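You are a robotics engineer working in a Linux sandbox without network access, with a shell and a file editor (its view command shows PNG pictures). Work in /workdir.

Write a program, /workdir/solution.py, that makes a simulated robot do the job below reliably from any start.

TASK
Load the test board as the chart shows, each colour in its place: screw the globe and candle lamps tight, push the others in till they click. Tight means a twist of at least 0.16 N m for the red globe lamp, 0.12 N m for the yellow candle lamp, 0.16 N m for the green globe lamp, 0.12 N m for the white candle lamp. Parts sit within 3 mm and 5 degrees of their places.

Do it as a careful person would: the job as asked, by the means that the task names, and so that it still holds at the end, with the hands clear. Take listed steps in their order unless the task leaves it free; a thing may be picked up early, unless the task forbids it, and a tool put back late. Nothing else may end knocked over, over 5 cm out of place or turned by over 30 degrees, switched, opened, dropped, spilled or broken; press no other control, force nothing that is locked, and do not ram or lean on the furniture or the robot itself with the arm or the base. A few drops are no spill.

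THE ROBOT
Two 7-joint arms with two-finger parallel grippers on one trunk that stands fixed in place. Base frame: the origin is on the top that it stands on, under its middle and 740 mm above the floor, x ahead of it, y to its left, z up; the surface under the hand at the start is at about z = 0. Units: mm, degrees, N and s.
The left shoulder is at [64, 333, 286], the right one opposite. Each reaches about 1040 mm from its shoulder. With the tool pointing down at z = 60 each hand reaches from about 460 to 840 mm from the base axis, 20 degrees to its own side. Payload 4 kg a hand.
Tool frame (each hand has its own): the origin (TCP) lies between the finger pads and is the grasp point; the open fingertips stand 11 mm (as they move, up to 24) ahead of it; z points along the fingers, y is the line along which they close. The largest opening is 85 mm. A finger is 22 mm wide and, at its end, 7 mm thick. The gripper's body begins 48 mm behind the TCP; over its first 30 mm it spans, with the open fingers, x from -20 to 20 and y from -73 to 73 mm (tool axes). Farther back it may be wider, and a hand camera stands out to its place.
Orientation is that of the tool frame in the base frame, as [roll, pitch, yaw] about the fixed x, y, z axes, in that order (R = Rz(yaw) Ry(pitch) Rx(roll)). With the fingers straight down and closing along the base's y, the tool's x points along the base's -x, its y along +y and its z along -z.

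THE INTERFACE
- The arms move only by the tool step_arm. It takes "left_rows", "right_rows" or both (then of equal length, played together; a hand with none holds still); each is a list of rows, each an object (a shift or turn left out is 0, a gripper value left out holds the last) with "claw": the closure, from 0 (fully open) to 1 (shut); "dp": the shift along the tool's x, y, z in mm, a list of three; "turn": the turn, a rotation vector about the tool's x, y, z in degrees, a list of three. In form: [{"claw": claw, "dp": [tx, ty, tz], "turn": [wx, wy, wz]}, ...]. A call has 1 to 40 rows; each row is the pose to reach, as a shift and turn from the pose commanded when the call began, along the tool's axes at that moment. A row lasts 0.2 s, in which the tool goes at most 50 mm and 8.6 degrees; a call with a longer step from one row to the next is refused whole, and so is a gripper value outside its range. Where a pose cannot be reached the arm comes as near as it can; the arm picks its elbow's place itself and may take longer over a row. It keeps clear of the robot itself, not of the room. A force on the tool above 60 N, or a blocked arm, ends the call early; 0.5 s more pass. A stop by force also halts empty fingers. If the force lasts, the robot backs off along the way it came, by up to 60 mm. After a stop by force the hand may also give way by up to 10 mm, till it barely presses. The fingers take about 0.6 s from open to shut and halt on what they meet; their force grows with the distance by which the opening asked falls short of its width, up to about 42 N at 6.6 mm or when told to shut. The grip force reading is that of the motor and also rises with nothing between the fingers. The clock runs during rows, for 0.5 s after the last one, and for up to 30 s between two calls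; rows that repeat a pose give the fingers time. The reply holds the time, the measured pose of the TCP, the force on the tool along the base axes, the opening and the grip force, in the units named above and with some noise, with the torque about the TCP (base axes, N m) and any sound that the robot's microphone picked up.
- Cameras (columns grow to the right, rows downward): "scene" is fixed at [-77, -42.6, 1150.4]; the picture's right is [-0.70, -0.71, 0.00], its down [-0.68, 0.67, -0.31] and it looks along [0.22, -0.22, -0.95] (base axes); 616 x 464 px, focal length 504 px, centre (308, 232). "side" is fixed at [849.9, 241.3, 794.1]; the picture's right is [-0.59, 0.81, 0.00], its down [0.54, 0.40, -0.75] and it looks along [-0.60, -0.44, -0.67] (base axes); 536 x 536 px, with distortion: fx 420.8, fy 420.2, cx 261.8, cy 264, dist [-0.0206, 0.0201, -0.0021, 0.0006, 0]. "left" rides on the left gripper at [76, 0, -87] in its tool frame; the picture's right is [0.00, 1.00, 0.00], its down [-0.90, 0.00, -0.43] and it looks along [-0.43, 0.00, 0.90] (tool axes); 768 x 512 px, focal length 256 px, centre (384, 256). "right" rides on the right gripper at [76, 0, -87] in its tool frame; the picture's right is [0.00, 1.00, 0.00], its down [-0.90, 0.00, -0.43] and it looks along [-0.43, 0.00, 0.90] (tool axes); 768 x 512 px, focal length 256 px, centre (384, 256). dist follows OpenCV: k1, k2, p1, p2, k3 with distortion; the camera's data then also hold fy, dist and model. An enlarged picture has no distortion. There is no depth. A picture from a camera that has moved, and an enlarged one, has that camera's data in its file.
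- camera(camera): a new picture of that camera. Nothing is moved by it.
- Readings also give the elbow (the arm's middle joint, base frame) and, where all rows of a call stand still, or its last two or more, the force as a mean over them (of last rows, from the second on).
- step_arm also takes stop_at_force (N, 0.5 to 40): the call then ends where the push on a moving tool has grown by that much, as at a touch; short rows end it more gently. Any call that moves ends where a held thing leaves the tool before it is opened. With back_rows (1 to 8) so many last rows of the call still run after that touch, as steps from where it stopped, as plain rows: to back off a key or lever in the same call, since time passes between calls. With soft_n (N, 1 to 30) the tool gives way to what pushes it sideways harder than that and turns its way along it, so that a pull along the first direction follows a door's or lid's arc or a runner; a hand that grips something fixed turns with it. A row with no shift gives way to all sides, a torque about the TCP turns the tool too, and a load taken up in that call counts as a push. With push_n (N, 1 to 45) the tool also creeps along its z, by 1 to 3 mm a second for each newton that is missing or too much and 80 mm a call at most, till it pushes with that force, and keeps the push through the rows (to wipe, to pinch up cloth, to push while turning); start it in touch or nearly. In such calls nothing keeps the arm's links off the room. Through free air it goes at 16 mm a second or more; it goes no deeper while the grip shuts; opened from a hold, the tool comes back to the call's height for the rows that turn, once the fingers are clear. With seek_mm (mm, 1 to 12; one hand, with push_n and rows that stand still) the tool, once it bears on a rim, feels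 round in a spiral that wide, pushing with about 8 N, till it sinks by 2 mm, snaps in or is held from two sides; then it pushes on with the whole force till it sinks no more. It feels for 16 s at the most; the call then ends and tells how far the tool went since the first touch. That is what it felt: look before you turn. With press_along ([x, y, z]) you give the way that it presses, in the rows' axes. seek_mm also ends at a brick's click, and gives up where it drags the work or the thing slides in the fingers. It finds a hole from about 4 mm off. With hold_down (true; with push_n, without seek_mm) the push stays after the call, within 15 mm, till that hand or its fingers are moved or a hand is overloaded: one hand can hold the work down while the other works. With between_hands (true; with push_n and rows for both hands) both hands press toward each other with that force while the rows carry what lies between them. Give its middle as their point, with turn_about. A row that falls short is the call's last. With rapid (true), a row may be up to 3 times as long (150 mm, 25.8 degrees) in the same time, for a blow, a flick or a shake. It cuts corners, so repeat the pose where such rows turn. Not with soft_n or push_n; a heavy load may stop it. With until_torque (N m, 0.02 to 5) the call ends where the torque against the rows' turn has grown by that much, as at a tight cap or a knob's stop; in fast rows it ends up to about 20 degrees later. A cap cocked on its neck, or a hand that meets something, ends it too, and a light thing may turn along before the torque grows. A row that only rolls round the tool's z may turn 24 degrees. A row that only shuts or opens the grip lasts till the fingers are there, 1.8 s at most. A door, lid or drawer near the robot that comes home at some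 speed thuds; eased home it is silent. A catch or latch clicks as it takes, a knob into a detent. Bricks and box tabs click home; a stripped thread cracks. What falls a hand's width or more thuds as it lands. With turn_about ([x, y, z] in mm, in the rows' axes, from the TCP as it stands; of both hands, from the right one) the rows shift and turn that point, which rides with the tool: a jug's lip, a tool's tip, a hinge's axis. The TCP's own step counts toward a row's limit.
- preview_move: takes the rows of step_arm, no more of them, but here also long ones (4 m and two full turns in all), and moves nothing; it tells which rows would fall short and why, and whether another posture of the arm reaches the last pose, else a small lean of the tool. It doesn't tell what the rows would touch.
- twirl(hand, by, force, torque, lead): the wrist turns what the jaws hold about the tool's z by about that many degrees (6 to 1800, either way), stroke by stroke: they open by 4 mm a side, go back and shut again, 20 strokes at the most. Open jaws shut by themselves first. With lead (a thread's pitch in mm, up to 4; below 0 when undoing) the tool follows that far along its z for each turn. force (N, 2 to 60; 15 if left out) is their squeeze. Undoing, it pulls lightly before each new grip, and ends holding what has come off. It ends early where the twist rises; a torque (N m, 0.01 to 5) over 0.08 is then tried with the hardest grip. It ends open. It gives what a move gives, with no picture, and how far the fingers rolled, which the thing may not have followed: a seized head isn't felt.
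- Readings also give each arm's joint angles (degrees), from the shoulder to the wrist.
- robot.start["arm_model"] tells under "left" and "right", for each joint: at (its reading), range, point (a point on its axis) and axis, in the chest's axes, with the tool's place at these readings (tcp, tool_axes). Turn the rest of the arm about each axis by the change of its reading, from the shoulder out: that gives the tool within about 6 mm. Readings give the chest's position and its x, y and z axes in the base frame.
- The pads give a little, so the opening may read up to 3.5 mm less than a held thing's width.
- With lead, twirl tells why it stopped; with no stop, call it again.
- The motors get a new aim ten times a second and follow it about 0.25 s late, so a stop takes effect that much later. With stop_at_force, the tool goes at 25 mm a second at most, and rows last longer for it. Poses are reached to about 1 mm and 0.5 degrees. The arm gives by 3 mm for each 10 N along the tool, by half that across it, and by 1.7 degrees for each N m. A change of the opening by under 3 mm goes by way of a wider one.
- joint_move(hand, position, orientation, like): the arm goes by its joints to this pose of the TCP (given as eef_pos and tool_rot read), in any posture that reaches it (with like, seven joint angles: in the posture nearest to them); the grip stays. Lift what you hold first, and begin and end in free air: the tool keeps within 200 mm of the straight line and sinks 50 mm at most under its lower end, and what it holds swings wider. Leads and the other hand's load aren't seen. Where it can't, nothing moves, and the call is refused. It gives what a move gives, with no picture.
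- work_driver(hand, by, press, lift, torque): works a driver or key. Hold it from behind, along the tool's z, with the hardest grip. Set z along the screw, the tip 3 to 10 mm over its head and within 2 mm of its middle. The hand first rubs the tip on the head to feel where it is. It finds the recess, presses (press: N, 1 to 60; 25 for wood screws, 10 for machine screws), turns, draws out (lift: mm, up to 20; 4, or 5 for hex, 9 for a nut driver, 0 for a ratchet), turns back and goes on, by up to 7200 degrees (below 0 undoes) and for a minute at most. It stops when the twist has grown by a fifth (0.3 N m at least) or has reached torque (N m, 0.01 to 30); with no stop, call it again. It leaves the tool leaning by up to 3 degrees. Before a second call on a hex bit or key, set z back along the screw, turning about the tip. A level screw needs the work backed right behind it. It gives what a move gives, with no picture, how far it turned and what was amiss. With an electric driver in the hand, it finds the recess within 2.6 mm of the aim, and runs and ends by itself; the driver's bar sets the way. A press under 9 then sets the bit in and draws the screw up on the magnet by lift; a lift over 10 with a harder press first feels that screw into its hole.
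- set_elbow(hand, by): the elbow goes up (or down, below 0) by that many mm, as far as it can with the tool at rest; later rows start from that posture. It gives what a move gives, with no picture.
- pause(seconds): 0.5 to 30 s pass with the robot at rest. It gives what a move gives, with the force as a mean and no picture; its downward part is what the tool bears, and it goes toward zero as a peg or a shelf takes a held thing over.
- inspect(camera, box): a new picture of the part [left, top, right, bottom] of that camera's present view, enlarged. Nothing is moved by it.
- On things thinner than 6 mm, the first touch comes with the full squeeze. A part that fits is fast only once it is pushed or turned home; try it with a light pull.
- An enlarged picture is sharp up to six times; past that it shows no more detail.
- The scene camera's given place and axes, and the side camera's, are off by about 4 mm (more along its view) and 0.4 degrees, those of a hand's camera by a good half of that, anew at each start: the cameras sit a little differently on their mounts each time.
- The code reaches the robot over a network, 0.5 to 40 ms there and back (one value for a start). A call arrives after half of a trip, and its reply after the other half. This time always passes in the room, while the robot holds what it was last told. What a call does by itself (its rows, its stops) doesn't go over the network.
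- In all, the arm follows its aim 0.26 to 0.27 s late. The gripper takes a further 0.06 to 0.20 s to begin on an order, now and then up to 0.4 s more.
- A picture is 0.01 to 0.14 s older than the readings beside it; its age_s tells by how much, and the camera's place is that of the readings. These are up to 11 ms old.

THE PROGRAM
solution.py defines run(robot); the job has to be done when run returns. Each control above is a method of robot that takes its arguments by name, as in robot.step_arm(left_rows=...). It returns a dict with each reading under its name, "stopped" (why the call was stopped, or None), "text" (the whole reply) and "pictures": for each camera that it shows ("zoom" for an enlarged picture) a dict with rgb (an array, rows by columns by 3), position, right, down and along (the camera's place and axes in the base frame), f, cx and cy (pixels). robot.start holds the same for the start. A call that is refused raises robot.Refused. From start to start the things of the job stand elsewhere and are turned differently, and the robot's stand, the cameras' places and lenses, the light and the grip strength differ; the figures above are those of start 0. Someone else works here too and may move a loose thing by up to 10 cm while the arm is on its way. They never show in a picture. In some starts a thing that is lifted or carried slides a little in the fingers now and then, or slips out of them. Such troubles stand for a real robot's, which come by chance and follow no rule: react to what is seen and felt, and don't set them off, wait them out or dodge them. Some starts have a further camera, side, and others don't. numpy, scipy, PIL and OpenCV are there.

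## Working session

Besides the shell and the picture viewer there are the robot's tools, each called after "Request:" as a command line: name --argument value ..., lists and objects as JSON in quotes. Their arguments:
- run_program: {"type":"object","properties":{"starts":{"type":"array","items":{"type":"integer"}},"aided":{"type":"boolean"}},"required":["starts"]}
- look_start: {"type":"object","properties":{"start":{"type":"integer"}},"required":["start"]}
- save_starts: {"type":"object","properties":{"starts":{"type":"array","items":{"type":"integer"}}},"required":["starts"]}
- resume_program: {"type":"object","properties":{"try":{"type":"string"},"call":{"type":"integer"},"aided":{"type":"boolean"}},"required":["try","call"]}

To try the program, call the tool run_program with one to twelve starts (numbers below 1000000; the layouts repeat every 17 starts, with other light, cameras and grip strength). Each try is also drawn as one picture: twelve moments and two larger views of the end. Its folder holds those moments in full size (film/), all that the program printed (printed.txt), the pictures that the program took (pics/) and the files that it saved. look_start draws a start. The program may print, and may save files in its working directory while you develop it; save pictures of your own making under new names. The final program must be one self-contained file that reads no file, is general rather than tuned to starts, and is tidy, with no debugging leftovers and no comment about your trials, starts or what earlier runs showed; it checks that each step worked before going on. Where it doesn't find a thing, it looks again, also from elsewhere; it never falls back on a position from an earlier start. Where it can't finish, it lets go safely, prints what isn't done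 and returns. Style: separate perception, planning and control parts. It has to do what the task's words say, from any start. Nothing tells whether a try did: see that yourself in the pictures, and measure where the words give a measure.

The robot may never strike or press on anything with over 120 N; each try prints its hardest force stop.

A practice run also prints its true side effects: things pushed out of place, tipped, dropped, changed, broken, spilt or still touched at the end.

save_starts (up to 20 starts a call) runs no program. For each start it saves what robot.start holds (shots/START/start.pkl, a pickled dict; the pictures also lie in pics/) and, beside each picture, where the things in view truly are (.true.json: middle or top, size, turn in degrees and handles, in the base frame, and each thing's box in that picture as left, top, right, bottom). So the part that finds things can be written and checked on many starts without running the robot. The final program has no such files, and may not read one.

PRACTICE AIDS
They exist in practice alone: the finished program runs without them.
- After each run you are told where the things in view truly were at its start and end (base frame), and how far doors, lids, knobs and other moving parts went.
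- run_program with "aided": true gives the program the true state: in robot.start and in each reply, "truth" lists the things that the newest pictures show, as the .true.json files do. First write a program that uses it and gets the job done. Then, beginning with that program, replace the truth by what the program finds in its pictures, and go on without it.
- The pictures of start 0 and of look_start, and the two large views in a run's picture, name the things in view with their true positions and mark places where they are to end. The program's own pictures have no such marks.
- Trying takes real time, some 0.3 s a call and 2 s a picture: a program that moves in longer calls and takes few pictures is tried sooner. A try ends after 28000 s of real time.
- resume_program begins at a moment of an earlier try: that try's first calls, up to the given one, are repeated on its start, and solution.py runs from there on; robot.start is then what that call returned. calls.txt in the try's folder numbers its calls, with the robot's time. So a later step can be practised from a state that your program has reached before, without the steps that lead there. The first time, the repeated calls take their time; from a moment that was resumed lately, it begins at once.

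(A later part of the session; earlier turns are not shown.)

```bash
cd /workdir && cat src/46_grasps.py src/48_sockets.py src/60_control.py
```

```text
@dataclass(eq=False)
class Grip:
    """A way to hold a lamp."""
    tool: np.ndarray        # in the lamp's frame
    hold: Hold
    cost: float
    opening: float = None   # with which the fingers come to it

    @property
    def lean(self):
        return angle_between(self.tool[:3, 2], -UP)


@dataclass(eq=False)
class Transfer:
    """A plan to take a lamp with one hand and to bring it to a target pose."""
    side: str
    grip: Grip
    target: np.ndarray
    into_socket: bool
    cost: float


def grips_on(kind, T):
    """The ways to close the jaws on a lamp in a pose. The tool may lean about the line of the jaws,
    and on a lamp that lies low the pads may bear near their ends."""
    level = heading(np.cross(T[2, :3], UP))
    for hold in kind.holds:
        bites = ((14, 0),) if stands(T) else ((14, 0), (9, 3), (6, 5), (4, 7), (3, 8.5), (0, 11))[:5 + hold.flat]
        for direction, lean, height in itertools.product(hold.directions or level + np.arange(0, 360, 15), LEANS, hold.heights):
            frame = pose(UP * height) @ turn(UP * (direction - 90)) @ turn(X_AXIS * 180) @ turn(Y_AXIS * lean)
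            rise = (T @ frame)[2, :3]
            if abs(rise[1]) > (0.75 if hold.directions else 0.3) or rise[2] > -0.4:
                continue
            cost = hold.cost + 0.2 * hold.heights.index(height) + 4 * abs(rise[1]) + 2 * (1 + rise[2])
            cost += 0.6 * (kind is SPOT and frame[2, 0] >= 0)     # the camera would not see the plug
            for i, (depth, aside) in enumerate(bites):
                shift = (np.sign(rise[0]) * aside * (abs(rise[0]) > 0.1), 0, depth - fingertip(hold.width))
                yield Grip(frame @ pose(shift), hold, cost + 0.15 * i ** 2 * (0.5 if hold.flat else 1))


def way_out(tool, length):
    """A pose from which the fingers come to a tool pose: above it, in the plane of the pads."""
    return pose(unit(UP - tool[:3, 1] * tool[2, 1]) * length) @ tool


def above_lamp(kind, T, grip):
    """The tool pose on the way to a grip at which the fingertips are just clear of the lamp's top."""
    tips = place(T @ grip.tool, grid((-PAD_HALF_WIDTH, PAD_HALF_WIDTH), [0], [fingertip(grip.opening)]))
    return way_out(T @ grip.tool, place(T, kind.corners)[:, 2].max() - tips[:, 2].min() + 18)


def room_to_let_go(router, tool, width):
    """The least distance from any obstacle of a hand that opens at a pose and rises from it."""
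    return router.clearance([raised(tool, h) for h in (0, 15, 35, 60, 90, 125)], width + RELEASE_GAP, limit=8.0)


class TransferPlanner:
    """Chooses a hand, a grip and a target pose for a lamp. The routers leave that lamp out.
    Some variety in the grips' costs keeps it from repeating a plan that has failed."""

    def __init__(self, kind, start, routers, states, variety=0):
        self.kind, self.start, self.routers, self.states, self.known = kind, start, routers, states, {}
        self.own = Obstacles(solid.moved(start) for solid in kind.solids)
        random = np.random.default_rng(variety)
        self.grips = [replace(grip, cost=grip.cost + random.uniform(0, 0.4 * variety)) for grip in grips_on(kind, start)]

    def once(self, key, function, *arguments):
            self.known[key] = function(*arguments)

    def grip_penalty(self, side, grip):
        """Sets the opening for a grip and returns a cost for the lack of room around it; inf if it collides."""
        router, tool, width = self.routers[side], self.start @ grip.tool, grip.hold.width
        room, points = router.clearance([tool], width, limit=8.0), hand_points(round(width))
        knuckles = points[points[:, 2] < fingertip(width) - PAD_LENGTH - 1]
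        if room < 1.2 or self.own.distance(place(tool, knuckles), 1.0).min() < -0.5:
            return np.inf
        options, corridor = [], np.array([way_out(tool, length) for length in (0, 10, 22, 36, 52, 70, 95, 125)])
        for extra in (22, 15, 9):
            points = place(corridor, hand_points(round(width + extra)))
            rooms = router.for_hand.distance(points, 8.0).min(1)
            if rooms.min() > 1.2 and rooms[4:].min() > 6 and self.own.distance(points[:4], 3.0).min() > 1.5:
                options.append((0.2 * (8 - min(rooms.min(), room)) + 0.06 * (22 - extra), width + extra))
                if rooms.min() >= room:
                    break
        penalty, grip.opening = min(options, default=(np.inf, None))
        return penalty

    def target_penalty(self, side, tool, width):
        room = room_to_let_go(self.routers[side], tool, width)
        return 0.2 * (8 - room) if room > 1.0 else np.inf

    def reachable(self, targets, sides, into_socket):
        """(cost, side, grip's index, target's index) for the transfers with both ends within reach."""
        tools, found = np.array([grip.tool for grip in self.grips]).reshape(-1, 4, 4), []
        taking, placing = self.start @ tools[:, None], targets @ tools[:, None]
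        lean = angle_between(placing[..., :3, 2], -UP)
        base = np.array([grip.cost for grip in self.grips])[:, None] + (lean / 40) ** 2
        base += (lean > 1) * (1.2 if self.kind.lead and into_socket else 0.2)
        for side in sides:
            model = self.routers[side].model
            strains = [np.maximum(model.strain(T), model.strain(raised(T, 70))) for T in (taking, placing)]
            costs = base + 2.5 * (strains[0] ** 2 + strains[1] ** 2) + np.abs(model.roll(placing) - model.roll(taking)) / 400
            costs += bool(self.kind.lead and into_socket) * (model.roll(placing) + 180) / 300
            found += [(costs[g, t], side, g, t) for g, t in np.argwhere(np.maximum(*strains) < 0.95)]
        return found

    def approach(self, side, grip):
        """The arm's state once it has lifted the lamp, or None if it can't get there."""
        router, tool = self.routers[side], self.start @ grip.tool
        state = replace(self.states[side], opening=grip.opening)
        coming = router.with_solids(self.own.solids).route(state, above_lamp(self.kind, self.start, grip))
        joints = coming and router.follow(coming[1], [tool, way_out(tool, LIFT)])
        return None if joints is None else ArmState(way_out(tool, LIFT), joints, grip.hold.width)

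    def best(self, targets, into_socket, sides=SIDES, limit=np.inf):
        """The cheapest transfer to one of some target poses that an arm can do from end to end, or None."""
        queue = [(*entry, False) for entry in self.reachable(targets, sides, into_socket)]
        heapq.heapify(queue)
        failures = collections.Counter()
        while queue and queue[0][0] < limit and failures.total() < 60:
            cost, side, g, t, checked = heapq.heappop(queue)
            grip, router = self.grips[g], self.routers[side]
            goal = targets[t] @ grip.tool
            if not checked:
                cost += self.once(g, self.grip_penalty, side, grip)
                if cost < np.inf:
                    key = (np.round(goal, 1) + 0.0).tobytes(), grip.hold
                    cost += self.once(key, self.target_penalty, side, goal, grip.hold.width)
                    heapq.heappush(queue, (cost, side, g, t, True))
            elif failures[side, g] < 3 and (lifted := self.once((side, g), self.approach, side, grip)):
                carrying = router.route(lifted, raised(goal, HOVER), place(inverse(grip.tool), self.kind.skin))
                if carrying and router.follow(carrying[1], [goal]) is not None:
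                    return Transfer(side, grip, targets[t], into_socket, cost)
                failures[side, g] += 1
        return None


def socket_targets(world, lamp):
    """The poses in which a lamp can go into its socket: a plug fits two ways, a thread any way."""
    seat = raised(world.seat(lamp), THREAD_TURNS * lamp.kind.lead)
    return np.array([seat @ turn(UP * yaw) for yaw in range(0, 360, 15 if lamp.kind.lead else 180)])


def resting_poses(world, lamp, tilt):
    """Poses of a lamp, at a tilt from upright and with all headings, on the roomiest parts of the bench."""
    spots = grid(spaced(150, 450, 25), world.board[1, 3] + spaced(-500, 500, 25), [15])
    room = obstacles_around(world, lamp).distance(spots, 120.0)
    spots = spots[distinct(spots, np.where(room > 55, room - norm(spots - lamp.pose[:3, 3]) / 50, -np.inf), 90, 10)]
    axis = lamp.pose[:3, 2]
    T = turn(swing(UP, axis) * (tilt / max(angle_between(UP, axis), 1e-6) - 1)) @ pose(axes=lamp.pose[:3, :3])
    T = T @ pose(-lamp.kind.heart)
    T = raised(T, -place(T, lamp.kind.corners)[:, 2].min())
    return np.array([flat_pose(x, y, yaw) @ T for x, y, _ in spots for yaw in range(0, 360, 30)]).reshape(-1, 4, 4)


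def handiest(poses, kind, routers):
    """Those poses of a lamp in which an arm can take it as it would hold it over its socket, the easiest first."""
    if not len(poses):
        return poses
    grips = [grip for grip in grips_on(kind, poses[0]) if grip.lean < 50]
    tools = poses[:, None] @ np.array([grip.tool for grip in sorted(grips, key=lambda grip: grip.cost)[:40]])
    strain = np.min([router.model.strain(tools).min(1) for router in routers.values()], axis=0)
    return poses[[i for i in np.argsort(strain, kind="stable") if strain[i] < 0.6]]


def plan_transfer(world, lamp, routers, states, active):
    """A transfer of a lamp into its socket or, where that is awkward, to a pose from which it is easier; or None."""
    kind, upright = lamp.kind, stands(lamp.pose)
    planner = TransferPlanner(kind, lamp.pose, routers, states, max(lamp.tries - 1, 0))
    sockets = socket_targets(world, lamp)
    goals = [(sockets, True)] + [(resting_poses(world, lamp, 0), False)] * (kind.steady and not upright)

    def easy(planner):
        transfers = (planner.best(*goal, limit=np.inf if upright else AWKWARD) for goal in goals)
        return next(filter(None, transfers), None)

    def by_way_of_bench():
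        for T in handiest(resting_poses(world, lamp, 0 if upright else kind.lying_tilt), kind, routers)[:40]:
            transfer = planner.best(T[None], False)
            if transfer and easy(TransferPlanner(kind, T, routers, states)):
                return transfer
        return None

    return planner.best(sockets, True, [active], EASY) or easy(planner) or by_way_of_bench() or planner.best(sockets, True)


def likely_side(models, points, active):
    """The side whose hand gets to some points most easily."""
    def effort(side):
        tools = np.array([models[side].upright(point * (1, 1, 0) + UP * 90) for point in points])
        return (models[side].strain(tools) ** 2).sum() + norm(tools[:, :3, 3] - models[side].foot).sum() / 2000

    return min(models, key=lambda side: effort(side) + 0.1 * (side != active))


def held_between_pads(held, grip):
    """The pose that a lamp takes in the tool's frame when the jaws close: in their middle, and square to them."""
    planned, point = inverse(grip.tool), UP * grip.tool[2, 3]
    if grip.hold.flat:
        held = turn(swing(held[:3, :3] @ grip.tool[:3, 1], Y_AXIS), place(held, point)) @ held
    return pose(Y_AXIS * (place(planned, point) - place(held, point))) @ held


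def plan_rise(model, state, top):
    """A path straight up to some height, or as far as the arm can go."""
    path, joints = [], state.joints
    for height in spaced(0, max(top - state.tool[2, 3], 0), 20)[1:]:
        result = model.follow(joints, [way_out(state.tool, height)])
        if result is None:
            break
        path, joints = path + [way_out(state.tool, height)], result[0]
    return path


def plan_catch(router, state, seat, lead):
    """Tool poses that turn a held lamp about its socket's axis, by up to a quarter turn, so that its thread takes."""
    path, joints = [], state.joints
    for angle in range(6, 91, 6):
        tool = raised(turn(UP * -angle, seat[:3, 3]) @ state.tool, -lead * angle / 360)
        joints = router.follow(joints, [tool])
        if joints is None or router.model.strain(tool) > 0.97 or room_to_let_go(router, tool, state.opening) < 2:
            break
        path.append(tool)
    return path


def roll_room(router, state, sign):
    """By how many degrees the tool can roll one way (1 or -1) from where it is."""
    joints, angle, roll = state.joints, 0.0, router.model.roll(state.tool)
    while sign * roll + angle < 140:
        joints = router.follow(joints, [state.tool @ turn(UP * sign * (angle + 10))])
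        if joints is None or np.abs(joints[6] - router.model.limits[6]).min() < 15:
            break
        angle += 10
    return angle


def screwing_pose(model, lamp, roll):
    """The tool pose in which the jaws are round an upright lamp, right on its axis."""
    hold = lamp.kind.holds[0]
    return model.upright(lamp.pose[:3, 3] + UP * (hold.heights[0] + fingertip(hold.width) - 14), roll)


# ======================================================================================
# Control
# ======================================================================================

TOUCH_FORCE, PRESS_FORCE = 4.0, 14.0
SCREWING_SQUEEZE = 3.6      # mm; with this grip the pads slip on a lamp before it is overtightened


class Setback(Exception):
    """A step did not work as planned."""


class Hand:
    """Moves one arm and keeps its newest readings."""

    def __init__(self, robot, side, readings):
        self.robot, self.side, self.readings = robot, side, readings
        self.model = ArmModel(robot.start, side)
        self.sounds = ""        # all that was heard since it was last cleared
        self.stuck = False      # whether its posture kept it from following a path

    def call(self, name, **arguments):
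        try:
            reply = getattr(self.robot, name)(**arguments)
        except self.robot.Refused as refusal:
            raise Setback(f"a call was refused ({refusal})") from refusal
        self.readings.update(reply)
        self.sounds += str(reply.get("heard", ""))
        return reply

    def read(self, name):
        return np.array(self.readings[f"{self.side}_{name}"], float)

    @property
    def tool(self):
        return pose(self.read("eef_pos"), Rotation.from_euler("xyz", self.read("tool_rot"), degrees=True).as_matrix())

    @property
    def opening(self):
        return float(np.clip(self.read("width"), 0, FULL_OPENING))

    @property
    def state(self):
        return ArmState(self.tool, self.read("joint angles"), self.opening)

    @property
    def solids(self):
        return self.model.solids(self.read("joint angles"))

    def rows(self, path, opening=None):
        back = inverse(self.tool)
        rows = [{"dp": (back @ T)[:3, 3].tolist(), "turn": turn_vector(back @ T).tolist()} for T in path]
        if opening is not None:
            rows[0]["claw"] = float(np.clip(1 - opening / FULL_OPENING, 0, 1))
        return rows

    def play(self, rows, **options):
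        """Runs rows; returns why they were stopped, or None."""
        return self.call("step_arm", **{f"{self.side}_rows": rows}, **options)["stopped"]

    def travel(self, path, opening=None):
        """Follows a path through free air."""
        while path:
            turned = np.cumsum([0] + [norm(turn_vector(inverse(a) @ b)) for a, b in zip(path, path[1:30])])
            count = int((turned < 160).sum())
            stop = self.play(self.rows(sweep(self.tool, path[0], shift=49, angle=8.5) + path[1:count], opening))
            if stop:
                raise Setback(f"a move was stopped ({stop})")
            if not self.is_at(path[count - 1], 12.0):
                self.stuck = True
                raise Setback("the arm fell short of a pose")
            path, opening = path[count:], None

    def is_at(self, goal, within):
        """Whether the tool is within so many mm and degrees of a pose."""
        error = inverse(self.tool) @ goal
        return max(norm(error[:3, 3]), norm(turn_vector(error))) < within

    def rise(self, height=LOOK_HEIGHTS[0]):
        """Takes the fingers straight up until they are above all lamps, or as far as the arm can go."""
        path = plan_rise(self.model, self.state, height)
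        if path and (stop := self.play(self.rows(path))):
            raise Setback(f"a move was stopped ({stop})")

    def swing_to(self, state):
        """Moves the arm by its joints to a state high above the bench."""
        angles = Rotation.from_matrix(state.tool[:3, :3]).as_euler("xyz", degrees=True)
        self.call("joint_move", hand=self.side, position=state.tool[:3, 3].tolist(), orientation=angles.tolist(),
                  like=state.joints.tolist())
        self.stuck = False

    def move_to(self, goal, step=25.0):
        self.travel(sweep(self.tool, goal, shift=step))

    def settle(self, goal, within=0.6, tries=3):
        """Corrects the tool's pose until it is close to a goal."""
        for _ in range(tries):
            if not self.is_at(goal, within):
                self.move_to(goal)

    def feel_to(self, goal, force=TOUCH_FORCE, step=4.0):
        """Moves slowly to a goal, or until it touches something; returns by how many mm it falls short."""
        shift = max(step, norm(goal[:3, 3] - self.tool[:3, 3]) / 38)
        self.play(self.rows(sweep(self.tool, goal, shift=shift)), stop_at_force=force)
        return norm(goal[:3, 3] - self.tool[:3, 3])

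    def press_down(self, force, **options):
        self.play([{}] * 4, push_n=force, press_along=(-self.tool[2, :3]).tolist(), **options)

    def set_opening(self, opening):
        self.play(self.rows([self.tool], opening))

    def holds(self, width):
        return -5.0 < self.opening - width < 3.0

    def roll_by(self, angle, lead=0.0, **options):
        """Rolls the tool about its own z, going ahead by a lead for each turn; returns why it was stopped, or None."""
        angles = np.linspace(0, angle, int(abs(angle) / 15) + 2)[1:]
        return self.play([{"dp": [0, 0, lead * a / 360], "turn": [0, 0, a]} for a in angles], **options)

    def twist_further(self, angle):
        """Turns the tool on a little and returns the torque with which it then twists what it holds."""
        self.play([{"turn": [0, 0, angle]}] * 4)
        return -self.read("torque") @ self.tool[:3, 2]

    def tighten(self, angle, lead, torque):
        """Turns what is held by up to an angle, in small steps once it gets snug; returns whether a torque was reached."""
        end, snug = self.model.roll(self.tool) + angle, False
        for _ in range(16):
            left = end - self.model.roll(self.tool)
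            if left < 4:
                break
            if not snug:
                snug = self.roll_by(left, lead, until_torque=0.1) is not None
            elif (twist := self.twist_further(3.5)) >= torque:
                return True
            else:
                snug = twist > 0.07
        return False

    def lift_elbow(self):
        if self.model.elbow_drop(self.read("joint angles")) > 35:
            self.call("set_elbow", hand=self.side, by=300)


class Eyes:
    """Takes pictures and makes views of them."""

    def __init__(self, robot, hands):
        self.robot, self.hands = robot, hands
        self.optics = {side: Optics(HAND_CAMERA) for side in SIDES}
        self.optics["scene"] = Optics(camera_pose(robot.start["pictures"]["scene"]))

    def view(self, camera, picture):
        arms = [solid for side, hand in self.hands.items() for solid in hand.solids[:2 if side == camera else None]]
        carrier = (self.hands[camera].tool, self.hands[camera].opening) if camera in SIDES else ()
        return View(picture, self.optics[camera], arms, *carrier)

    def wide(self, camera):
        return self.view(camera, self.robot.camera(camera=camera)["pictures"][camera])

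    def zoom(self, side, points, margin=12.0):
        """An enlarged view of some points, with a margin in mm around them."""
        frame = zoom_frame(self.hands[side].tool, points, margin)
        return self.view(side, self.robot.inspect(camera=side, box=frame)["pictures"]["zoom"])

    def balance(self, views):
        """Sets the colours of each camera from its wide views."""
        for optics in self.optics.values():
            optics.balance([view.rgb for view in views if view.optics is optics])
        for view in views:
            view.forget_labels()
```

```bash
cd /workdir && cat src/70_scout.py
```

```text
# ======================================================================================
# The job
# ======================================================================================

class Cell:
    """The robot with what it knows of its bench."""

    def __init__(self, robot):
        readings = dict(robot.start)
        self.hands = {side: Hand(robot, side, readings) for side in SIDES}
        self.models = {side: hand.model for side, hand in self.hands.items()}
        self.eyes = Eyes(robot, self.hands)
        self.world = World([model.column for model in self.models.values()])
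        self.active = None      # the side of the hand at work

    def other(self, hand):
        return self.hands[SIDES[hand.side == SIDES[0]]]

    def router(self, hand, without=(), socket=None):
        return Router(self.world, hand.model, self.other(hand).solids, without, socket)

    def park(self, hand):
        """Draws an arm up and out of the way."""
        goal = plan_parking(self.world, hand.model)
        if hand.is_at(goal.tool, 20.0) and not hand.stuck:
            return
        route = None if hand.stuck else self.router(hand).route(hand.state, goal.tool)
        if route:
            hand.travel(route[0])
        else:
            hand.rise(SURVEY_HEIGHT)
            hand.swing_to(goal)

    def engage(self, side):
        """Parks the other arm and returns the hand that is to work."""
        hand, self.active = self.hands[side], side
        self.park(self.other(hand))
        hand.lift_elbow()
        return hand

    def nearest_hand(self, points):
        return self.engage(likely_side(self.models, points, self.active))


class Scout:
    """Moves the cameras about to find the things on the bench and to measure them."""

    def __init__(self, cell):
        self.cell, self.world, self.eyes = cell, cell.world, cell.eyes
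        self.visited = []

    def survey(self):
        """Finds the board, reads the chart and finds the lamps."""
        for hand in self.cell.hands.values():
            hand.rise(SURVEY_HEIGHT)
        views = [self.eyes.wide(camera) for camera in self.eyes.optics]
        self.eyes.balance(views)
        find_fixtures(self.world, views)
        views += self.overview(self.bench_cells())
        self.eyes.balance(views)
        find_fixtures(self.world, views)
        if self.world.board is None or self.world.chart is None:
            raise Setback("the board and its chart were not found")
        views += self.board_views()
        calibrate(self.world, views)
        find_carriers(self.world, views)
        self.read_chart(views)
        for lamp in sorted(self.world.lamps, key=lambda lamp: (lamp.colour not in HUES, lamp.colour)):
            merit, T = LampSearch(self.world, lamp, views).find()
            lamp.pose = T if merit > DOUBTFUL else None

    def bench_cells(self):
        middle, half = (0, 700) if self.world.board is None else (self.world.board[1, 3], 520)
        return grid(spaced(60, 560, 60), middle + spaced(-half, half, 60), [30])

    def overview(self, cells, close=False):
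        """Yields views from new places until each of some cells has been shown about three times."""
        need = np.full(len(cells), 3.0)
        distances = {side: norm(cells - model.foot) for side, model in self.cell.models.items()}
        for side in sorted(SIDES, key=lambda side: distances[side].mean()):
            own = distances[side] < np.minimum(*distances.values()) + 150
            if not own.any() or need[own].mean() < 0.5:
                continue
            hand = self.cell.engage(side)
            for _ in range(6):
                state = replace(hand.state, opening=FULL_OPENING)
                path = plan_overview(self.cell.router(hand), state, cells[own], need[own], self.visited[-12:])
                if not path:
                    break
                hand.travel(path, FULL_OPENING)
                hand.lift_elbow()
                self.visited.append(hand.tool)
                view = self.eyes.zoom(side, cells, 40) if close else self.eyes.wide(side)
                need = np.maximum(need - well_seen(view, cells), 0)
                yield view

    def look(self, hand, points, slant, earlier=(), lamp=None):
        """Brings a hand's camera to where it sees some points, or a lamp's plug, well; returns whether it could."""
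        blockers = Obstacles(self.world.solids([lamp]) + self.world.columns + self.cell.other(hand).solids)
        details = plug_points(lamp) if lamp and lamp.kind.plug_top else points
        state = replace(hand.state, opening=FULL_OPENING)
        path = plan_look(self.cell.router(hand), state, points, slant, earlier, blockers, details)
        hand.travel(path, FULL_OPENING)
        return bool(path)

    def socket_tops(self):
        return place(self.world.board, [(x, y, kind.socket_top + 6) for kind, x, y in SOCKETS])

    def board_views(self):
        """Close views of the sockets from above by both hands, each with its camera turned three ways."""
        tops, views = self.socket_tops(), []
        for side in sorted(SIDES, key=lambda side: side != self.cell.active):
            hand, own = self.cell.engage(side), []
            near = tops[np.argsort(norm(tops - hand.model.foot))[:5]]
            for _ in range(3):
                if self.look(hand, near, 15, own):
                    own.append(self.eyes.zoom(side, near, 30))
            views += own
        return views

    def read_chart(self, views):
        cells = place(self.world.chart @ SHEET, [(x, y, 5) for x, y in CHART_CELLS])
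        looks = []
        while not read_chart(self.world, looks or views):
            hand = self.cell.nearest_hand([self.world.board[:3, 3]])
            if len(looks) > 3 or not self.look(hand, cells, 55, looks):
                raise Setback("the chart could not be read")
            looks.append(self.eyes.zoom(hand.side, cells, 30))

    def find_again(self, lamp):
        """Looks for a lamp near its last place, then farther around, then all over the bench."""
        views = []
        for reach in (130.0, 300.0, None) if lamp.last_seen is not None else (None,):
            centre = reach and lamp.last_seen * (1, 1, 0)
            cells = centre + grid(*[np.linspace(-reach, reach, 5)] * 2, [30]) if reach else self.bench_cells()
            merit, T = 0.0, None
            for view in self.overview(cells, close=True):
                views.append(view)
                if len(views) > 2:
                    merit, T = LampSearch(self.world, lamp, views).find(centre, reach)
                if merit > SURE:
                    break
            if merit > (LIKELY if reach else DOUBTFUL):
                lamp.pose = T
                return
        raise Setback(f"the {lamp} was not found")

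    def missing(self, view, lamps):
        """Those of some lamps that a view doesn't show in their places."""
        near = [lamp for lamp in lamps if lamp.pose is not None and norm(lamp.pose[:3, 3] - view.eye) < 500]
        return [lamp for lamp in near if presence(self.world, lamp, view) < ABSENT]

    def examine(self, hand, lamp):
        """Measures a lamp from close by, from several sides if it lies or has a plug; returns the views."""
        kind, views = lamp.kind, []
        plain = stands(lamp.pose) and not kind.plug_top
        while len(views) < 5 and self.look(hand, lamp.points, 35 if plain else 55, views, lamp):
            if not views:
                self.check_others(self.eyes.wide(hand.side), lamp)
            views.append(self.eyes.zoom(hand.side, lamp.points, 12 if stands(lamp.pose) else 25))
            self.check_presence(lamp, views[-1])
            if len(views) < (1 if plain else 2 if stands(lamp.pose) else 3):
                continue
            if not stands(lamp.pose):
                merit, T = LampSearch(self.world, lamp, views).find(place(lamp.pose, kind.heart), 40.0)
                lamp.pose = T if merit > DOUBTFUL else lamp.pose
            self.measure(lamp, views)
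            if not kind.plug_top:
                break
            clearness, lamp.pose = find_plug(lamp, lamp.pose, views, obstacles_around(self.world, lamp))
            if clearness > CLEAR_PLUG:
                break
        return views

    def check_others(self, view, lamp):
        """Makes sure that the other loose lamps are still where the paths take them to be."""
        moved = self.missing(view, [other for other in self.world.lamps
                                    if other is not lamp and not other.done and other.tries < 3])
        for other in moved:
            other.tries += 1
            other.lose()
        if moved:
            raise Setback(f"the {moved[0]} is no longer where it was")

    def check_presence(self, lamp, view):
        if self.missing(view, [lamp]):
            lamp.lose()
            raise Setback(f"the {lamp} is no longer where it was")

    def measure(self, lamp, views):
        """Refines a lamp's pose, and makes sure that it is the lamp of that colour."""
        quality, T = measure_lamp(self.world, lamp, views)
        if quality < POOR_FIT:
            lamp.lose()
            raise Setback(f"the {lamp} could not be measured")
        if colour_lead(lamp, T, views, obstacles_around(self.world, lamp)) < -0.4:
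            twin = self.world.twin(lamp)
            lamp.lose(None if twin.done or twin.pose is None else twin.pose[:3, 3])
            twin.pose = twin.pose if twin.done else T
            raise Setback(f"the {twin} was taken for the {lamp}")
        lamp.pose = T

    def check_board(self):
        """Looks over the board once more and forgets the lamps that are not in their sockets after all."""
        tops = self.socket_tops()
        hand = self.cell.nearest_hand(tops)
        if self.look(hand, tops + UP * 40, 15):
            for lamp in self.missing(self.eyes.zoom(hand.side, tops + UP * 40, 40), self.world.lamps):
                lamp.tries += 1
                lamp.lose()
```

```bash
cd /workdir && cat src/74_loader.py src/78_run.py; cat dev/tail_log.py dev/brief.sh dev/cl.sh dev/job.py dev/ed.py
```

```text
@dataclass(eq=False)
class Load:
    """A lamp in a hand."""
    hand: Hand
    lamp: Lamp
    hold: Hold
    held: np.ndarray        # the lamp's pose in the tool's frame
    origin: np.ndarray      # where it was picked up

    @property
    def pose(self):
        return self.hand.tool @ self.held

    def tool_for(self, T):
        return T @ inverse(self.held)


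class Loader:
    """Puts lamps into their sockets."""

    def __init__(self, cell, scout):
        self.cell, self.scout, self.world, self.eyes = cell, scout, cell.world, cell.eyes
        self.load = None

    def advance(self, lamp):
        """Does the next step for a lamp. A setback may leave it anywhere on the way."""
        if lamp.pose is None:
            self.scout.find_again(lamp)
            height = self.world.height_in_socket(lamp)
            if height is not None:
                lamp.done, lamp.threaded = lamp.felt_home and height < 4, bool(lamp.kind.lead) and stands(lamp.pose)
                lamp.pose = raised(self.world.seat(lamp), max(height, 0)) if lamp.done or lamp.threaded else lamp.pose
        elif lamp.threaded:
            self.screw_home(lamp)
        else:
            self.bring(lamp)

    def bring(self, lamp):
        """Takes a lamp to its socket, or to a place from which it can be taken there."""
        lamp.felt_home = False
        hand = self.cell.nearest_hand([lamp.pose[:3, 3], self.world.seat(lamp)[:3, 3]])
        views = self.scout.examine(hand, lamp)
        parked = {side: model.solids(plan_parking(self.world, model).joints) for side, model in self.cell.models.items()}
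        routers = {side: Router(self.world, self.cell.models[side], parked[other], [lamp], lamp.socket)
                   for side, other in (SIDES, SIDES[::-1])}
        states = {side: hand.state for side, hand in self.cell.hands.items()}
        transfer = plan_transfer(self.world, lamp, routers, states, hand.side)
        if not transfer:
            raise Setback(f"no way was found to move the {lamp}")
        self.pick(self.cell.engage(transfer.side), lamp, transfer.grip, views)
        if not transfer.into_socket:
            lamp.tries += 1
            self.set_down(transfer.target)
            return
        self.carry(transfer.target, lamp.socket)
        if lamp.kind.lead:
            self.start_thread(transfer.target)
        else:
            self.plug_in(transfer.target)

    def go(self, hand, router, goal, load=None, opening=None):
        route = router.route(replace(hand.state, opening=opening or hand.opening), goal, load)
        if not route:
            raise Setback("no clear way was found")
        hand.travel(route[0], opening)

    def pick(self, hand, lamp, grip, views):
        """Comes down on a lamp, measuring it again on the way, closes the jaws on it and lifts it."""
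        planned = lamp.pose @ grip.tool

        def measure_again():
            views.append(self.eyes.zoom(hand.side, lamp.points))
            self.scout.check_presence(lamp, views[-1])
            self.scout.measure(lamp, views)
            change = inverse(planned) @ lamp.pose @ grip.tool
            if norm(change[:3, 3]) > 6 or norm(turn_vector(change)) > 10:
                raise Setback(f"the {lamp} is not quite where it was")

        self.go(hand, self.cell.router(hand), above_lamp(lamp.kind, lamp.pose, grip), opening=grip.opening)
        measure_again()
        hand.settle(above_lamp(lamp.kind, lamp.pose, grip), within=1.5, tries=1)
        if hand.feel_to(lamp.pose @ grip.tool) > 4:
            raise Setback(f"the hand met something on its way to the {lamp}")
        measure_again()
        hand.settle(lamp.pose @ grip.tool, within=0.8, tries=2)
        held = inverse(hand.tool) @ lamp.pose
        hand.set_opening(0)
        if not hand.holds(grip.hold.width):
            hand.set_opening(grip.opening)
            lamp.lose()
            raise Setback(f"the fingers did not close on the {lamp} as they should")
        self.load = Load(hand, lamp, grip.hold, held_between_pads(held, grip), lamp.pose)
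        if hand.feel_to(way_out(hand.tool, LIFT), force=12) > 6:
            self.check_grip()
            self.let_go(lamp.pose)
            lamp.lose()
            raise Setback(f"the {lamp} did not come free")
        self.look_at_load()

    def check_grip(self):
        if not self.load.hand.holds(self.load.hold.width):
            raise Setback(f"the {self.load.lamp} is not in the fingers as it should be")

    def look_at_load(self):
        """Measures how the lamp sits in the fingers."""
        load = self.load
        self.check_grip()
        view = self.eyes.zoom(load.hand.side, place(load.pose, load.lamp.kind.corners), 16)
        quality, held = measure_held(self.world, load.lamp, view, load.held)
        if quality > POOR_FIT:
            load.held = held

    def carry(self, target, socket=None):
        load = self.load
        router = self.cell.router(load.hand, [load.lamp], socket)
        self.go(load.hand, router, raised(load.tool_for(target), HOVER), place(load.held, load.lamp.kind.skin))

    def enter(self, target):
        """Lowers the held lamp toward a pose in its socket until it touches; returns how far above that pose it stops."""
        load = self.load
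        self.look_at_load()
        goal = load.tool_for(target)
        above = raised(goal, load.lamp.kind.socket_top - target[2, 3] + 6)
        load.hand.move_to(above)
        load.hand.settle(above)
        load.hand.feel_to(raised(goal, -6), step=2.5)
        self.check_grip()
        return load.pose[2, 3] - target[2, 3]

    def withdraw(self, target):
        hand = self.load.hand
        hand.move_to(raised(hand.tool, target[2, 3] + HOVER - 10 - self.load.pose[2, 3]))

    def plug_in(self, target):
        """Pushes the held lamp in until it clicks. If it stays on the rim, it feels for the opening, turned a little."""
        hand, lamp = self.load.hand, self.load.lamp
        for yaw, seek in ((0, 0), (0, 3), (9, 0), (-9, 0), (0, 4), (9, 3), (-9, 3), (18, 3), (-18, 3)):
            hand.sounds = ""
            height = self.enter(target @ turn(UP * yaw))
            if height < 3.5 or "snap" in hand.sounds:
                hand.press_down(PRESS_FORCE)
            elif seek:
                hand.press_down(PRESS_FORCE, seek_mm=seek)
            if "snap" in hand.sounds:
                lamp.felt_home = True
                self.let_go(target)
                self.confirm(hand, lamp)
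                return
            self.withdraw(target)
        raise Setback(f"the {lamp} did not click in")

    def start_thread(self, target):
        """Sets the held lamp into its socket and turns it so that its thread takes."""
        hand, lamp = self.load.hand, self.load.lamp
        for seek in (0, 4, 4):
            if self.enter(target) > 5 and seek:
                hand.press_down(8, seek_mm=seek)
            if self.load.pose[2, 3] - target[2, 3] <= 5:
                break
            self.withdraw(target)
        else:
            raise Setback(f"the {lamp} did not go into its socket")
        path = plan_catch(self.cell.router(hand, [lamp], lamp.socket), hand.state, target, lamp.kind.lead)
        if path:
            hand.play(hand.rows(path), until_torque=0.15)
        lamp.threaded = True
        self.let_go(raised(target, -lamp.kind.lead * len(path) / 60))

    def screw_home(self, lamp):
        """Turns a lamp whose thread has taken, stroke by stroke, until it is tight."""
        hand, kind = self.cell.hands[self.cell.active], lamp.kind
        if angle_between(hand.tool[:3, 2], -UP) > 8 or norm(hand.tool[:3, 3] - place(lamp.pose, kind.heart)) > 30:
            hand = self.reach_round(lamp)
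        width, router = kind.holds[0].width, self.cell.router(hand, [lamp], lamp.socket)
        for stroke in range(9):
            hand.settle(screwing_pose(hand.model, lamp, hand.model.roll(hand.tool)), within=1.5, tries=1)
            hand.roll_by(-roll_room(router, hand.state, -1))
            hand.settle(screwing_pose(hand.model, lamp, hand.model.roll(hand.tool)), within=0.8, tries=2)
            hand.set_opening(width - SCREWING_SQUEEZE if stroke < 5 else 0)
            start = hand.model.roll(hand.tool)
            present = hand.holds(width) and hand.opening > width - SCREWING_SQUEEZE + 1.2
            lamp.felt_home = present and hand.tighten(roll_room(router, hand.state, 1), kind.lead, 2 * kind.tight)
            sunk = kind.lead * (hand.model.roll(hand.tool) - start) / 360
            lamp.pose = raised(lamp.pose, -min(sunk, lamp.pose[2, 3] - SEAT_HEIGHT))
            hand.set_opening(width + RELEASE_GAP)
            if lamp.felt_home:
                lamp.pose = self.world.seat(lamp)
                self.confirm(hand, lamp)
                return
            if not present:
                break
        lamp.lose()
        raise Setback(f"the {lamp} did not get tight")

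    def reach_round(self, lamp):
        """Puts the open jaws of a hand round a lamp in its socket, from straight above."""
        self.cell.hands[self.cell.active].rise()
        hand = self.cell.nearest_hand([lamp.pose[:3, 3]])
        opening, router = lamp.kind.holds[0].width + 22, self.cell.router(hand, [lamp], lamp.socket)
        goal = max((screwing_pose(hand.model, lamp, roll) for roll in (-90, -60, -120, -30, 0, 30, 60, 90)),
                   key=lambda tool: router.clearance([tool], opening, limit=6.0))
        self.go(hand, self.cell.router(hand), raised(goal, 60), opening=opening)
        self.scout.check_presence(lamp, self.eyes.zoom(hand.side, lamp.points))
        hand.settle(raised(goal, 60), within=1.5, tries=1)
        if hand.feel_to(goal) > 4:
            lamp.lose()
            raise Setback(f"the hand met something on its way to the {lamp}")
        return hand

    def let_go(self, T):
        """Opens the jaws on the held lamp, which is now in a pose."""
        load, self.load = self.load, None
        load.lamp.pose = T
        load.hand.set_opening(load.hold.width + RELEASE_GAP)

    def confirm(self, hand, lamp):
        """Takes the hand up, and looks whether the lamp is home in its socket."""
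        hand.rise()
        lamp.done = stands_there(self.world, lamp, self.eyes.zoom(hand.side, lamp.points))
        if not lamp.done:
            lamp.lose()
            raise Setback(f"the {lamp} does not look home in its socket")

    def set_down(self, target):
        """Lowers the held lamp onto the bench and lets go of it."""
        hand = self.load.hand
        self.carry(target)
        self.look_at_load()
        goal = self.load.tool_for(target)
        hand.move_to(raised(goal, 10))
        hand.settle(raised(goal, 10))
        hand.feel_to(raised(goal, -5), force=2.5, step=1.5)
        self.let_go(target)
        hand.rise()

    def recover(self):
        """After a setback: puts down what is held, takes the hands up, and frees an arm that is stuck."""
        load = self.load
        if load and load.hand.holds(load.hold.width):
            with contextlib.suppress(Setback):
                self.set_down(load.origin)
        if self.load:
            self.load = None
            load.lamp.lose(load.hand.tool[:3, 3])
            with contextlib.suppress(Setback):
                if load.hand.opening > 3:
                    load.hand.feel_to(raised(load.hand.tool, -150))
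                load.hand.set_opening(load.hold.width + RELEASE_GAP)
        for hand in self.cell.hands.values():
            with contextlib.suppress(Setback):
                hand.rise()
                if hand.stuck:
                    self.cell.park(hand)


MOST_TRIES = 9


def next_lamp(cell):
    """The lamp to work on. Lost ones are found first; threads come before plugs; of each, those that lie come
    first, while the board has most room. A lamp that has given much trouble waits for the others."""
    def rank(lamp):
        if lamp.pose is None:
            return lamp.tries > 4, -1
        side = likely_side(cell.models, [lamp.pose[:3, 3], cell.world.seat(lamp)[:3, 3]], cell.active)
        return lamp.tries > 4, not lamp.kind.lead, not lamp.threaded, lamp.tries > 2, stands(lamp.pose), side != cell.active

    return min((lamp for lamp in cell.world.lamps if not lamp.done and lamp.tries < MOST_TRIES), key=rank, default=None)


def load_board(cell):
    scout = Scout(cell)
    loader = Loader(cell, scout)

    def attempt(step, *arguments):
        try:
            step(*arguments)
        except Setback as setback:
            print(f"Setback: {setback}.")
            loader.recover()
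            return False
        return True

    if any(attempt(scout.survey) for _ in range(4)):
        while lamp := next_lamp(cell):
            if not attempt(loader.advance, lamp):
                lamp.tries += 1
            if not next_lamp(cell):
                attempt(scout.check_board)
    for hand in cell.hands.values():
        attempt(cell.park, hand)


def run(robot):
    cell = Cell(robot)
    load_board(cell)
    left = [str(lamp) for lamp in cell.world.lamps if not lamp.done]
    print("Not done: " + ", ".join(left) + "." if left else "All lamps are in their sockets.")


# ---- development logging (not part of the final program) ----
import pickle, time, traceback
np.set_printoptions(precision=1, suppress=True, linewidth=200)
_out = open('dev.txt', 'w', buffering=1); _print = print; _S = dict(n=0, t=0, truth={}, tag='', log=[], cell=None)
def dev(*a): _out.write(f"[{_S['n']} {_S['t']:.0f}s] " + ' '.join(str(x) for x in a) + '\n')
def print(*a): dev('PRINT', *a); _print(*a)
class _Proxy:
    def __init__(s, r): s.r = r; s.start = r.start; s.Refused = r.Refused; s.last = dict(r.start); s.truth(r.start)
    def truth(s, o):
        for t in o.get('truth', []):
            if t['name'].endswith('lamp'): _S['truth'][t['name'].split()[0]] = dict(t, n=_S['n'])
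    def __getattr__(s, name):
        def f(**k):
            if _S['t'] > 1500: raise RuntimeError('dev time limit')
            try: o = getattr(s.r, name)(**k)
            except s.r.Refused as e: dev('REFUSED', name, e); raise
            _S['n'] += 1; _S['t'] = o.get('t', _S['t']); s.last.update(o); s.truth(o)
            odd = {a: str(b)[:200] for a, b in o.items() if not a.startswith(('left_', 'right_', 'chest', 'truth', 'pictures', 'text', 'stopped')) and a not in ('t', 'taken') and 'allow a turn' not in a and 'times; it has' not in a}
            opts = {a: (np.round(b, 2) if not isinstance(b, str) else b) for a, b in k.items() if not a.endswith('rows')}
            side = 'left' if 'left_rows' in k else 'right' if 'right_rows' in k else None
            if side and (opts or odd or o['stopped'] or 'claw' in k[side + '_rows'][0]):
                dev('   ', side[0], len(k[side + '_rows']), opts, 'p', o[side + '_eef_pos'], 'w', o[side + '_width'], 'F', o[side + '_contact_force'], 'Tz', o[side + '_torque'][2], (o['stopped'] or '')[11:80], {a[:24]: b for a, b in odd.items()} or '')
            elif odd: dev('   ', name, odd)
            if o.get('pictures') and name in ('camera', 'inspect'):
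                key, p = list(o['pictures'].items())[0]; c = _S['cell']
                _S['log'].append(dict(n=_S['n'], key=key, cam=k['camera'], box=k.get('box'), tag=_S['tag'], pic={a: b for a, b in p.items() if a != 'rgb'},
                    state={a: b for a, b in s.last.items() if a not in ('pictures', 'arm_model', 'text')}, lamps={l.colour: l.pose for l in c.world.lamps},
                    held=_S.get('loader') and _S['loader'].load and (_S['loader'].load.lamp.colour, _S['loader'].load.held, _S['loader'].load.hold.width)))
            return o
        return f
def _err(lamp, T):
    t = _S['truth'].get(lamp.colour)
    if T is None: return 'None'
    s = f"tip {T[:3, 3]} tilt {angle_between(T[:3, 2], UP):.1f} yaw {heading(T[:3, 0]):.1f}"
    if t:
        c = lamp.kind.corners; s += f" ERR({_S['n'] - t['n']}) {place(T, (c.min(0) + c.max(0)) / 2) - t['centre']} tilt {t.get('tilt')} dyaw {wrap(heading(T[:3, 0]) - t['yaw'], 180):.1f}"
    return s
def _wrap(owner, name, after=None, tag=False):
    g = owner if isinstance(owner, dict) else None; f = g[name] if g else getattr(owner, name)
    def w(*a, **k):
        old = _S['tag']; t = time.process_time()
        if tag: _S['tag'] = name + ''.join(':' + x.colour for x in a if isinstance(x, Lamp)); dev('>>', _S['tag'])
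        try: r = f(*a, **k)
        finally: _S['tag'] = old
        if after and (m := after(r, *a, **k)): dev('  ', name, m, f'cpu {time.process_time() - t:.1f}')
        return r
    g.__setitem__(name, w) if g else setattr(owner, name, w)
_G = globals()
for _c, _names in ((Scout, 'survey board_views read_chart find_again examine check_board'), (Loader, 'pick carry plug_in start_thread screw_home reach_round confirm set_down recover')):
    for _n in _names.split(): _wrap(_c, _n, tag=True)
_wrap(Cell, '__init__', lambda r, s, robot: _S.update(cell=s)); _wrap(Loader, '__init__', lambda r, s, *a: _S.update(loader=s))
_wrap(_G, 'calibrate', lambda r, w, v: f"{w.board[:2, 3]} {heading(w.board[:3, 0]):.2f} " + ' '.join(f'{k}{o.correction[:3, 3]}{turn_vector(o.correction)}' for k, o in _S['cell'].eyes.optics.items()))
_wrap(LampSearch, 'find', lambda r, s, *a: f"{s.lamp.colour} {r[0]:.2f} {_err(s.lamp, r[1])}")
_wrap(_G, 'measure_lamp', lambda r, w, l, v, *a, **k: f"{l.colour} {len(v)} q {r[0]:.2f} {_err(l, r[1])}")
_wrap(_G, 'measure_held', lambda r, w, l, v, h, *a, **k: f"{l.colour} q {r[0]:.2f} d {r[1][:3, 3] - h[:3, 3]} {turn_vector(r[1] @ inverse(h))} {_err(l, v.tool @ r[1])}")
_wrap(_G, 'find_plug', lambda r, l, *a: f'{l.colour} {r[0]:.1f} {_err(l, r[1])}')
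_wrap(Hand, 'swing_to', lambda r, s, *a: f'{s.side} {s.tool[:3, 3]}')
_wrap(_G, 'stands_there', lambda r, w, l, v, *a, **k: f"{l.colour} {r} {_err(l, l.pose)}")
_wrap(_G, 'presence', lambda r, w, l, v: r != 0 and r < 0.1 and f"{l.colour} {r:.2f} {_err(l, l.pose)}")
_wrap(_G, 'plan_transfer', lambda r, *a, **k: r and f"{r.side} {'socket' if r.into_socket else r.target[:3, 3]} lean {r.grip.lean:.0f} w {r.grip.hold.width} open {r.grip.opening} at {r.grip.tool[:3, 3]} cost {r.cost:.1f}" or 'None')
_wrap(Hand, 'twist_further', lambda r, *a: f'{r:.2f}')
_wrap(Loader, 'enter', lambda r, *a, **k: f'{r:.1f}')
_run = run
def run(robot):
    try: _run(_Proxy(robot))
    except Exception: dev(traceback.format_exc()); _print(traceback.format_exc()[-600:])
    finally:
        w = _S['cell'].world; dev('END cpu', round(time.process_time()))
        pickle.dump(dict(log=_S['log'], start={k: v for k, v in robot.start.items() if k != 'pictures'}, world=(w.board, w.chart, w.crate, w.carriers), sockets={l.colour: l.socket for l in w.lamps},
                         optics={k: vars(o) for k, o in _S['cell'].eyes.optics.items()}), open('job.pkl', 'wb'))
#!/bin/bash
# the eventful lines of a log
/workdir/dev/cl.sh /workdir/runs/$1/dev.txt | grep -E "PRINT|plan_transfer|enter|find_plug|find |seek|out of reach|snap|stands_there.*False|swing|REFUSED|Error|presence|END" | grep -v set_elbow | sed -E "s/tip \[[^]]*\] //; s/ERR\(0\)//; s/ open [0-9.]+//; s/'press_along': array\([^)]*\),? ?//; s/hand out of reach, approached as far as the arm can/OOR/" | cut -c1-${2:-200}
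#!/bin/bash
# compact log
sed -E -e "s/,? ?\"(left|right) joints allow a turn about the tool's z of\": '[^']*'//" -e "s/the force on the tool changed.*got/FORCE/; s/the force on the tool changed[^{]*/FORCE /; s/the torque grew[^{]*/TORQUE /; s/ cpu [0-9.]+$//; s/stopped in row/row/; s/ \((left|right) hand\)//; s/np.float64//g; s/  +/ /g" "$1" | grep -v "camera {'taken\|times; it has" | grep -Ev "^\[[0-9]+ [0-9]+s\] [lr] [0-9]+ \{\} p .* \{\}$"
from data import *
from sol import *
import sol, os
np.set_printoptions(precision=1,suppress=True,linewidth=200)
class J:
    def __init__(s,run):
        s.dir=f'/workdir/runs/{run}'; s.D=D=pickle.load(open(s.dir+'/job.pkl','rb')); s.log=D['log']; s.by={l['n']:l for l in s.log}
        s.M={k:ArmModel(D['start'],k) for k in SIDES}; s.w=w=World([s.M[k].column for k in SIDES]); w.board,w.chart,w.crate,w.carriers=D['world']
        s.op={k:Optics(**{'mount':HAND_CAMERA if k!='scene' else camera_pose([l for l in s.log if l['cam']=='scene'][0]['pic']),**v}) for k,v in D['optics'].items()}; s.L={l.colour:l for l in w.lamps}
        for l,f in zip(s.log,[f for f in sorted(glob.glob(s.dir+'/pics/*.png'),key=lambda f:int(os.path.basename(f).split('_')[0])) if '/000_' not in f]): l['file']=f
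        for l in w.lamps: l.socket=D['sockets'][l.colour]
    def rgb(s,l): return cv2.imread(l['file'])[:,:,::-1].copy()
    def view(s,n):
        l=s.by[n]; st=l['state']; c=l['cam']; arms=[]
        for k in SIDES:
            so=s.M[k].solids(np.array(st[k+'_joint angles'])); arms+=so if k!=c else so[:2]
        v=View(dict(l['pic'],rgb=s.rgb(l)),s.op[c],arms,*((tool_of(st,c),min(st[c+'_width'],85)) if c!='scene' else ())); v.n=n; v.cam=c; v.l=l
        if c!='scene': v.reading=tool_of(st,c)
        return v
    def at(s,n):
        for l in s.w.lamps: l.pose=s.by[n]['lamps'][l.colour]
    def truth(s,n,col):
        for t in s.by[n]['state'].get('truth',[]):
            if t['name'].startswith(col) and t['name'].endswith('lamp'): return t
    def true_pose(s,n,col):
        t=s.truth(n,col); k=s.L[col].kind
        return t and flat_pose(*t['centre'][:2],t['yaw'],t['foot_top_z'][0])
def crop_on(v,lamp,T,draw=True,size=384,edges=None,pad=8):
    px=v.project(place(T,lamp.kind.corners)); c=(px.min(0)+px.max(0))/2; k=size/(np.ptp(px,axis=0).max()+2*pad/v.pixel_size(T[:3,3]))
    M=np.array([[k,0,size/2-k*c[0]],[0,k,size/2-k*c[1]]]); a=cv2.warpAffine(v.rgb,M,(size,size),flags=cv2.INTER_CUBIC)
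    if draw:
        for pc in lamp.kind.pieces:
            h=cv2.convexHull((((v.project(place(T,pc.corners))-c)*k+size/2)*16).astype(np.int32)); cv2.polylines(a,[h],True,(255,0,255),1,cv2.LINE_AA,4)
    if edges:
        for p,w in zip(edges.found,edges.strength):
            q=((p-c)*k+size/2).round().astype(int); cv2.circle(a,tuple(map(int,q)),1,(255,255,0) if w>.3 else (255,0,0),-1)
    return a
def sub(p,*pairs):
    p='/workdir/'+p; s=open(p).read()
    for a,b in pairs:
        assert s.count(a)==1,(p,a,s.count(a)); s=s.replace(a,b)
    open(p,'w').write(s)
def between(p,a,b,new):
    "replace from a (inclusive) up to b (exclusive; None = end)"
    p='/workdir/'+p; s=open(p).read(); assert s.count(a)==1,(p,a,s.count(a)); i=s.index(a); k=len(s) if b is None else s.index(b,i+1)
    open(p,'w').write(s[:i]+new+s[k:])
```

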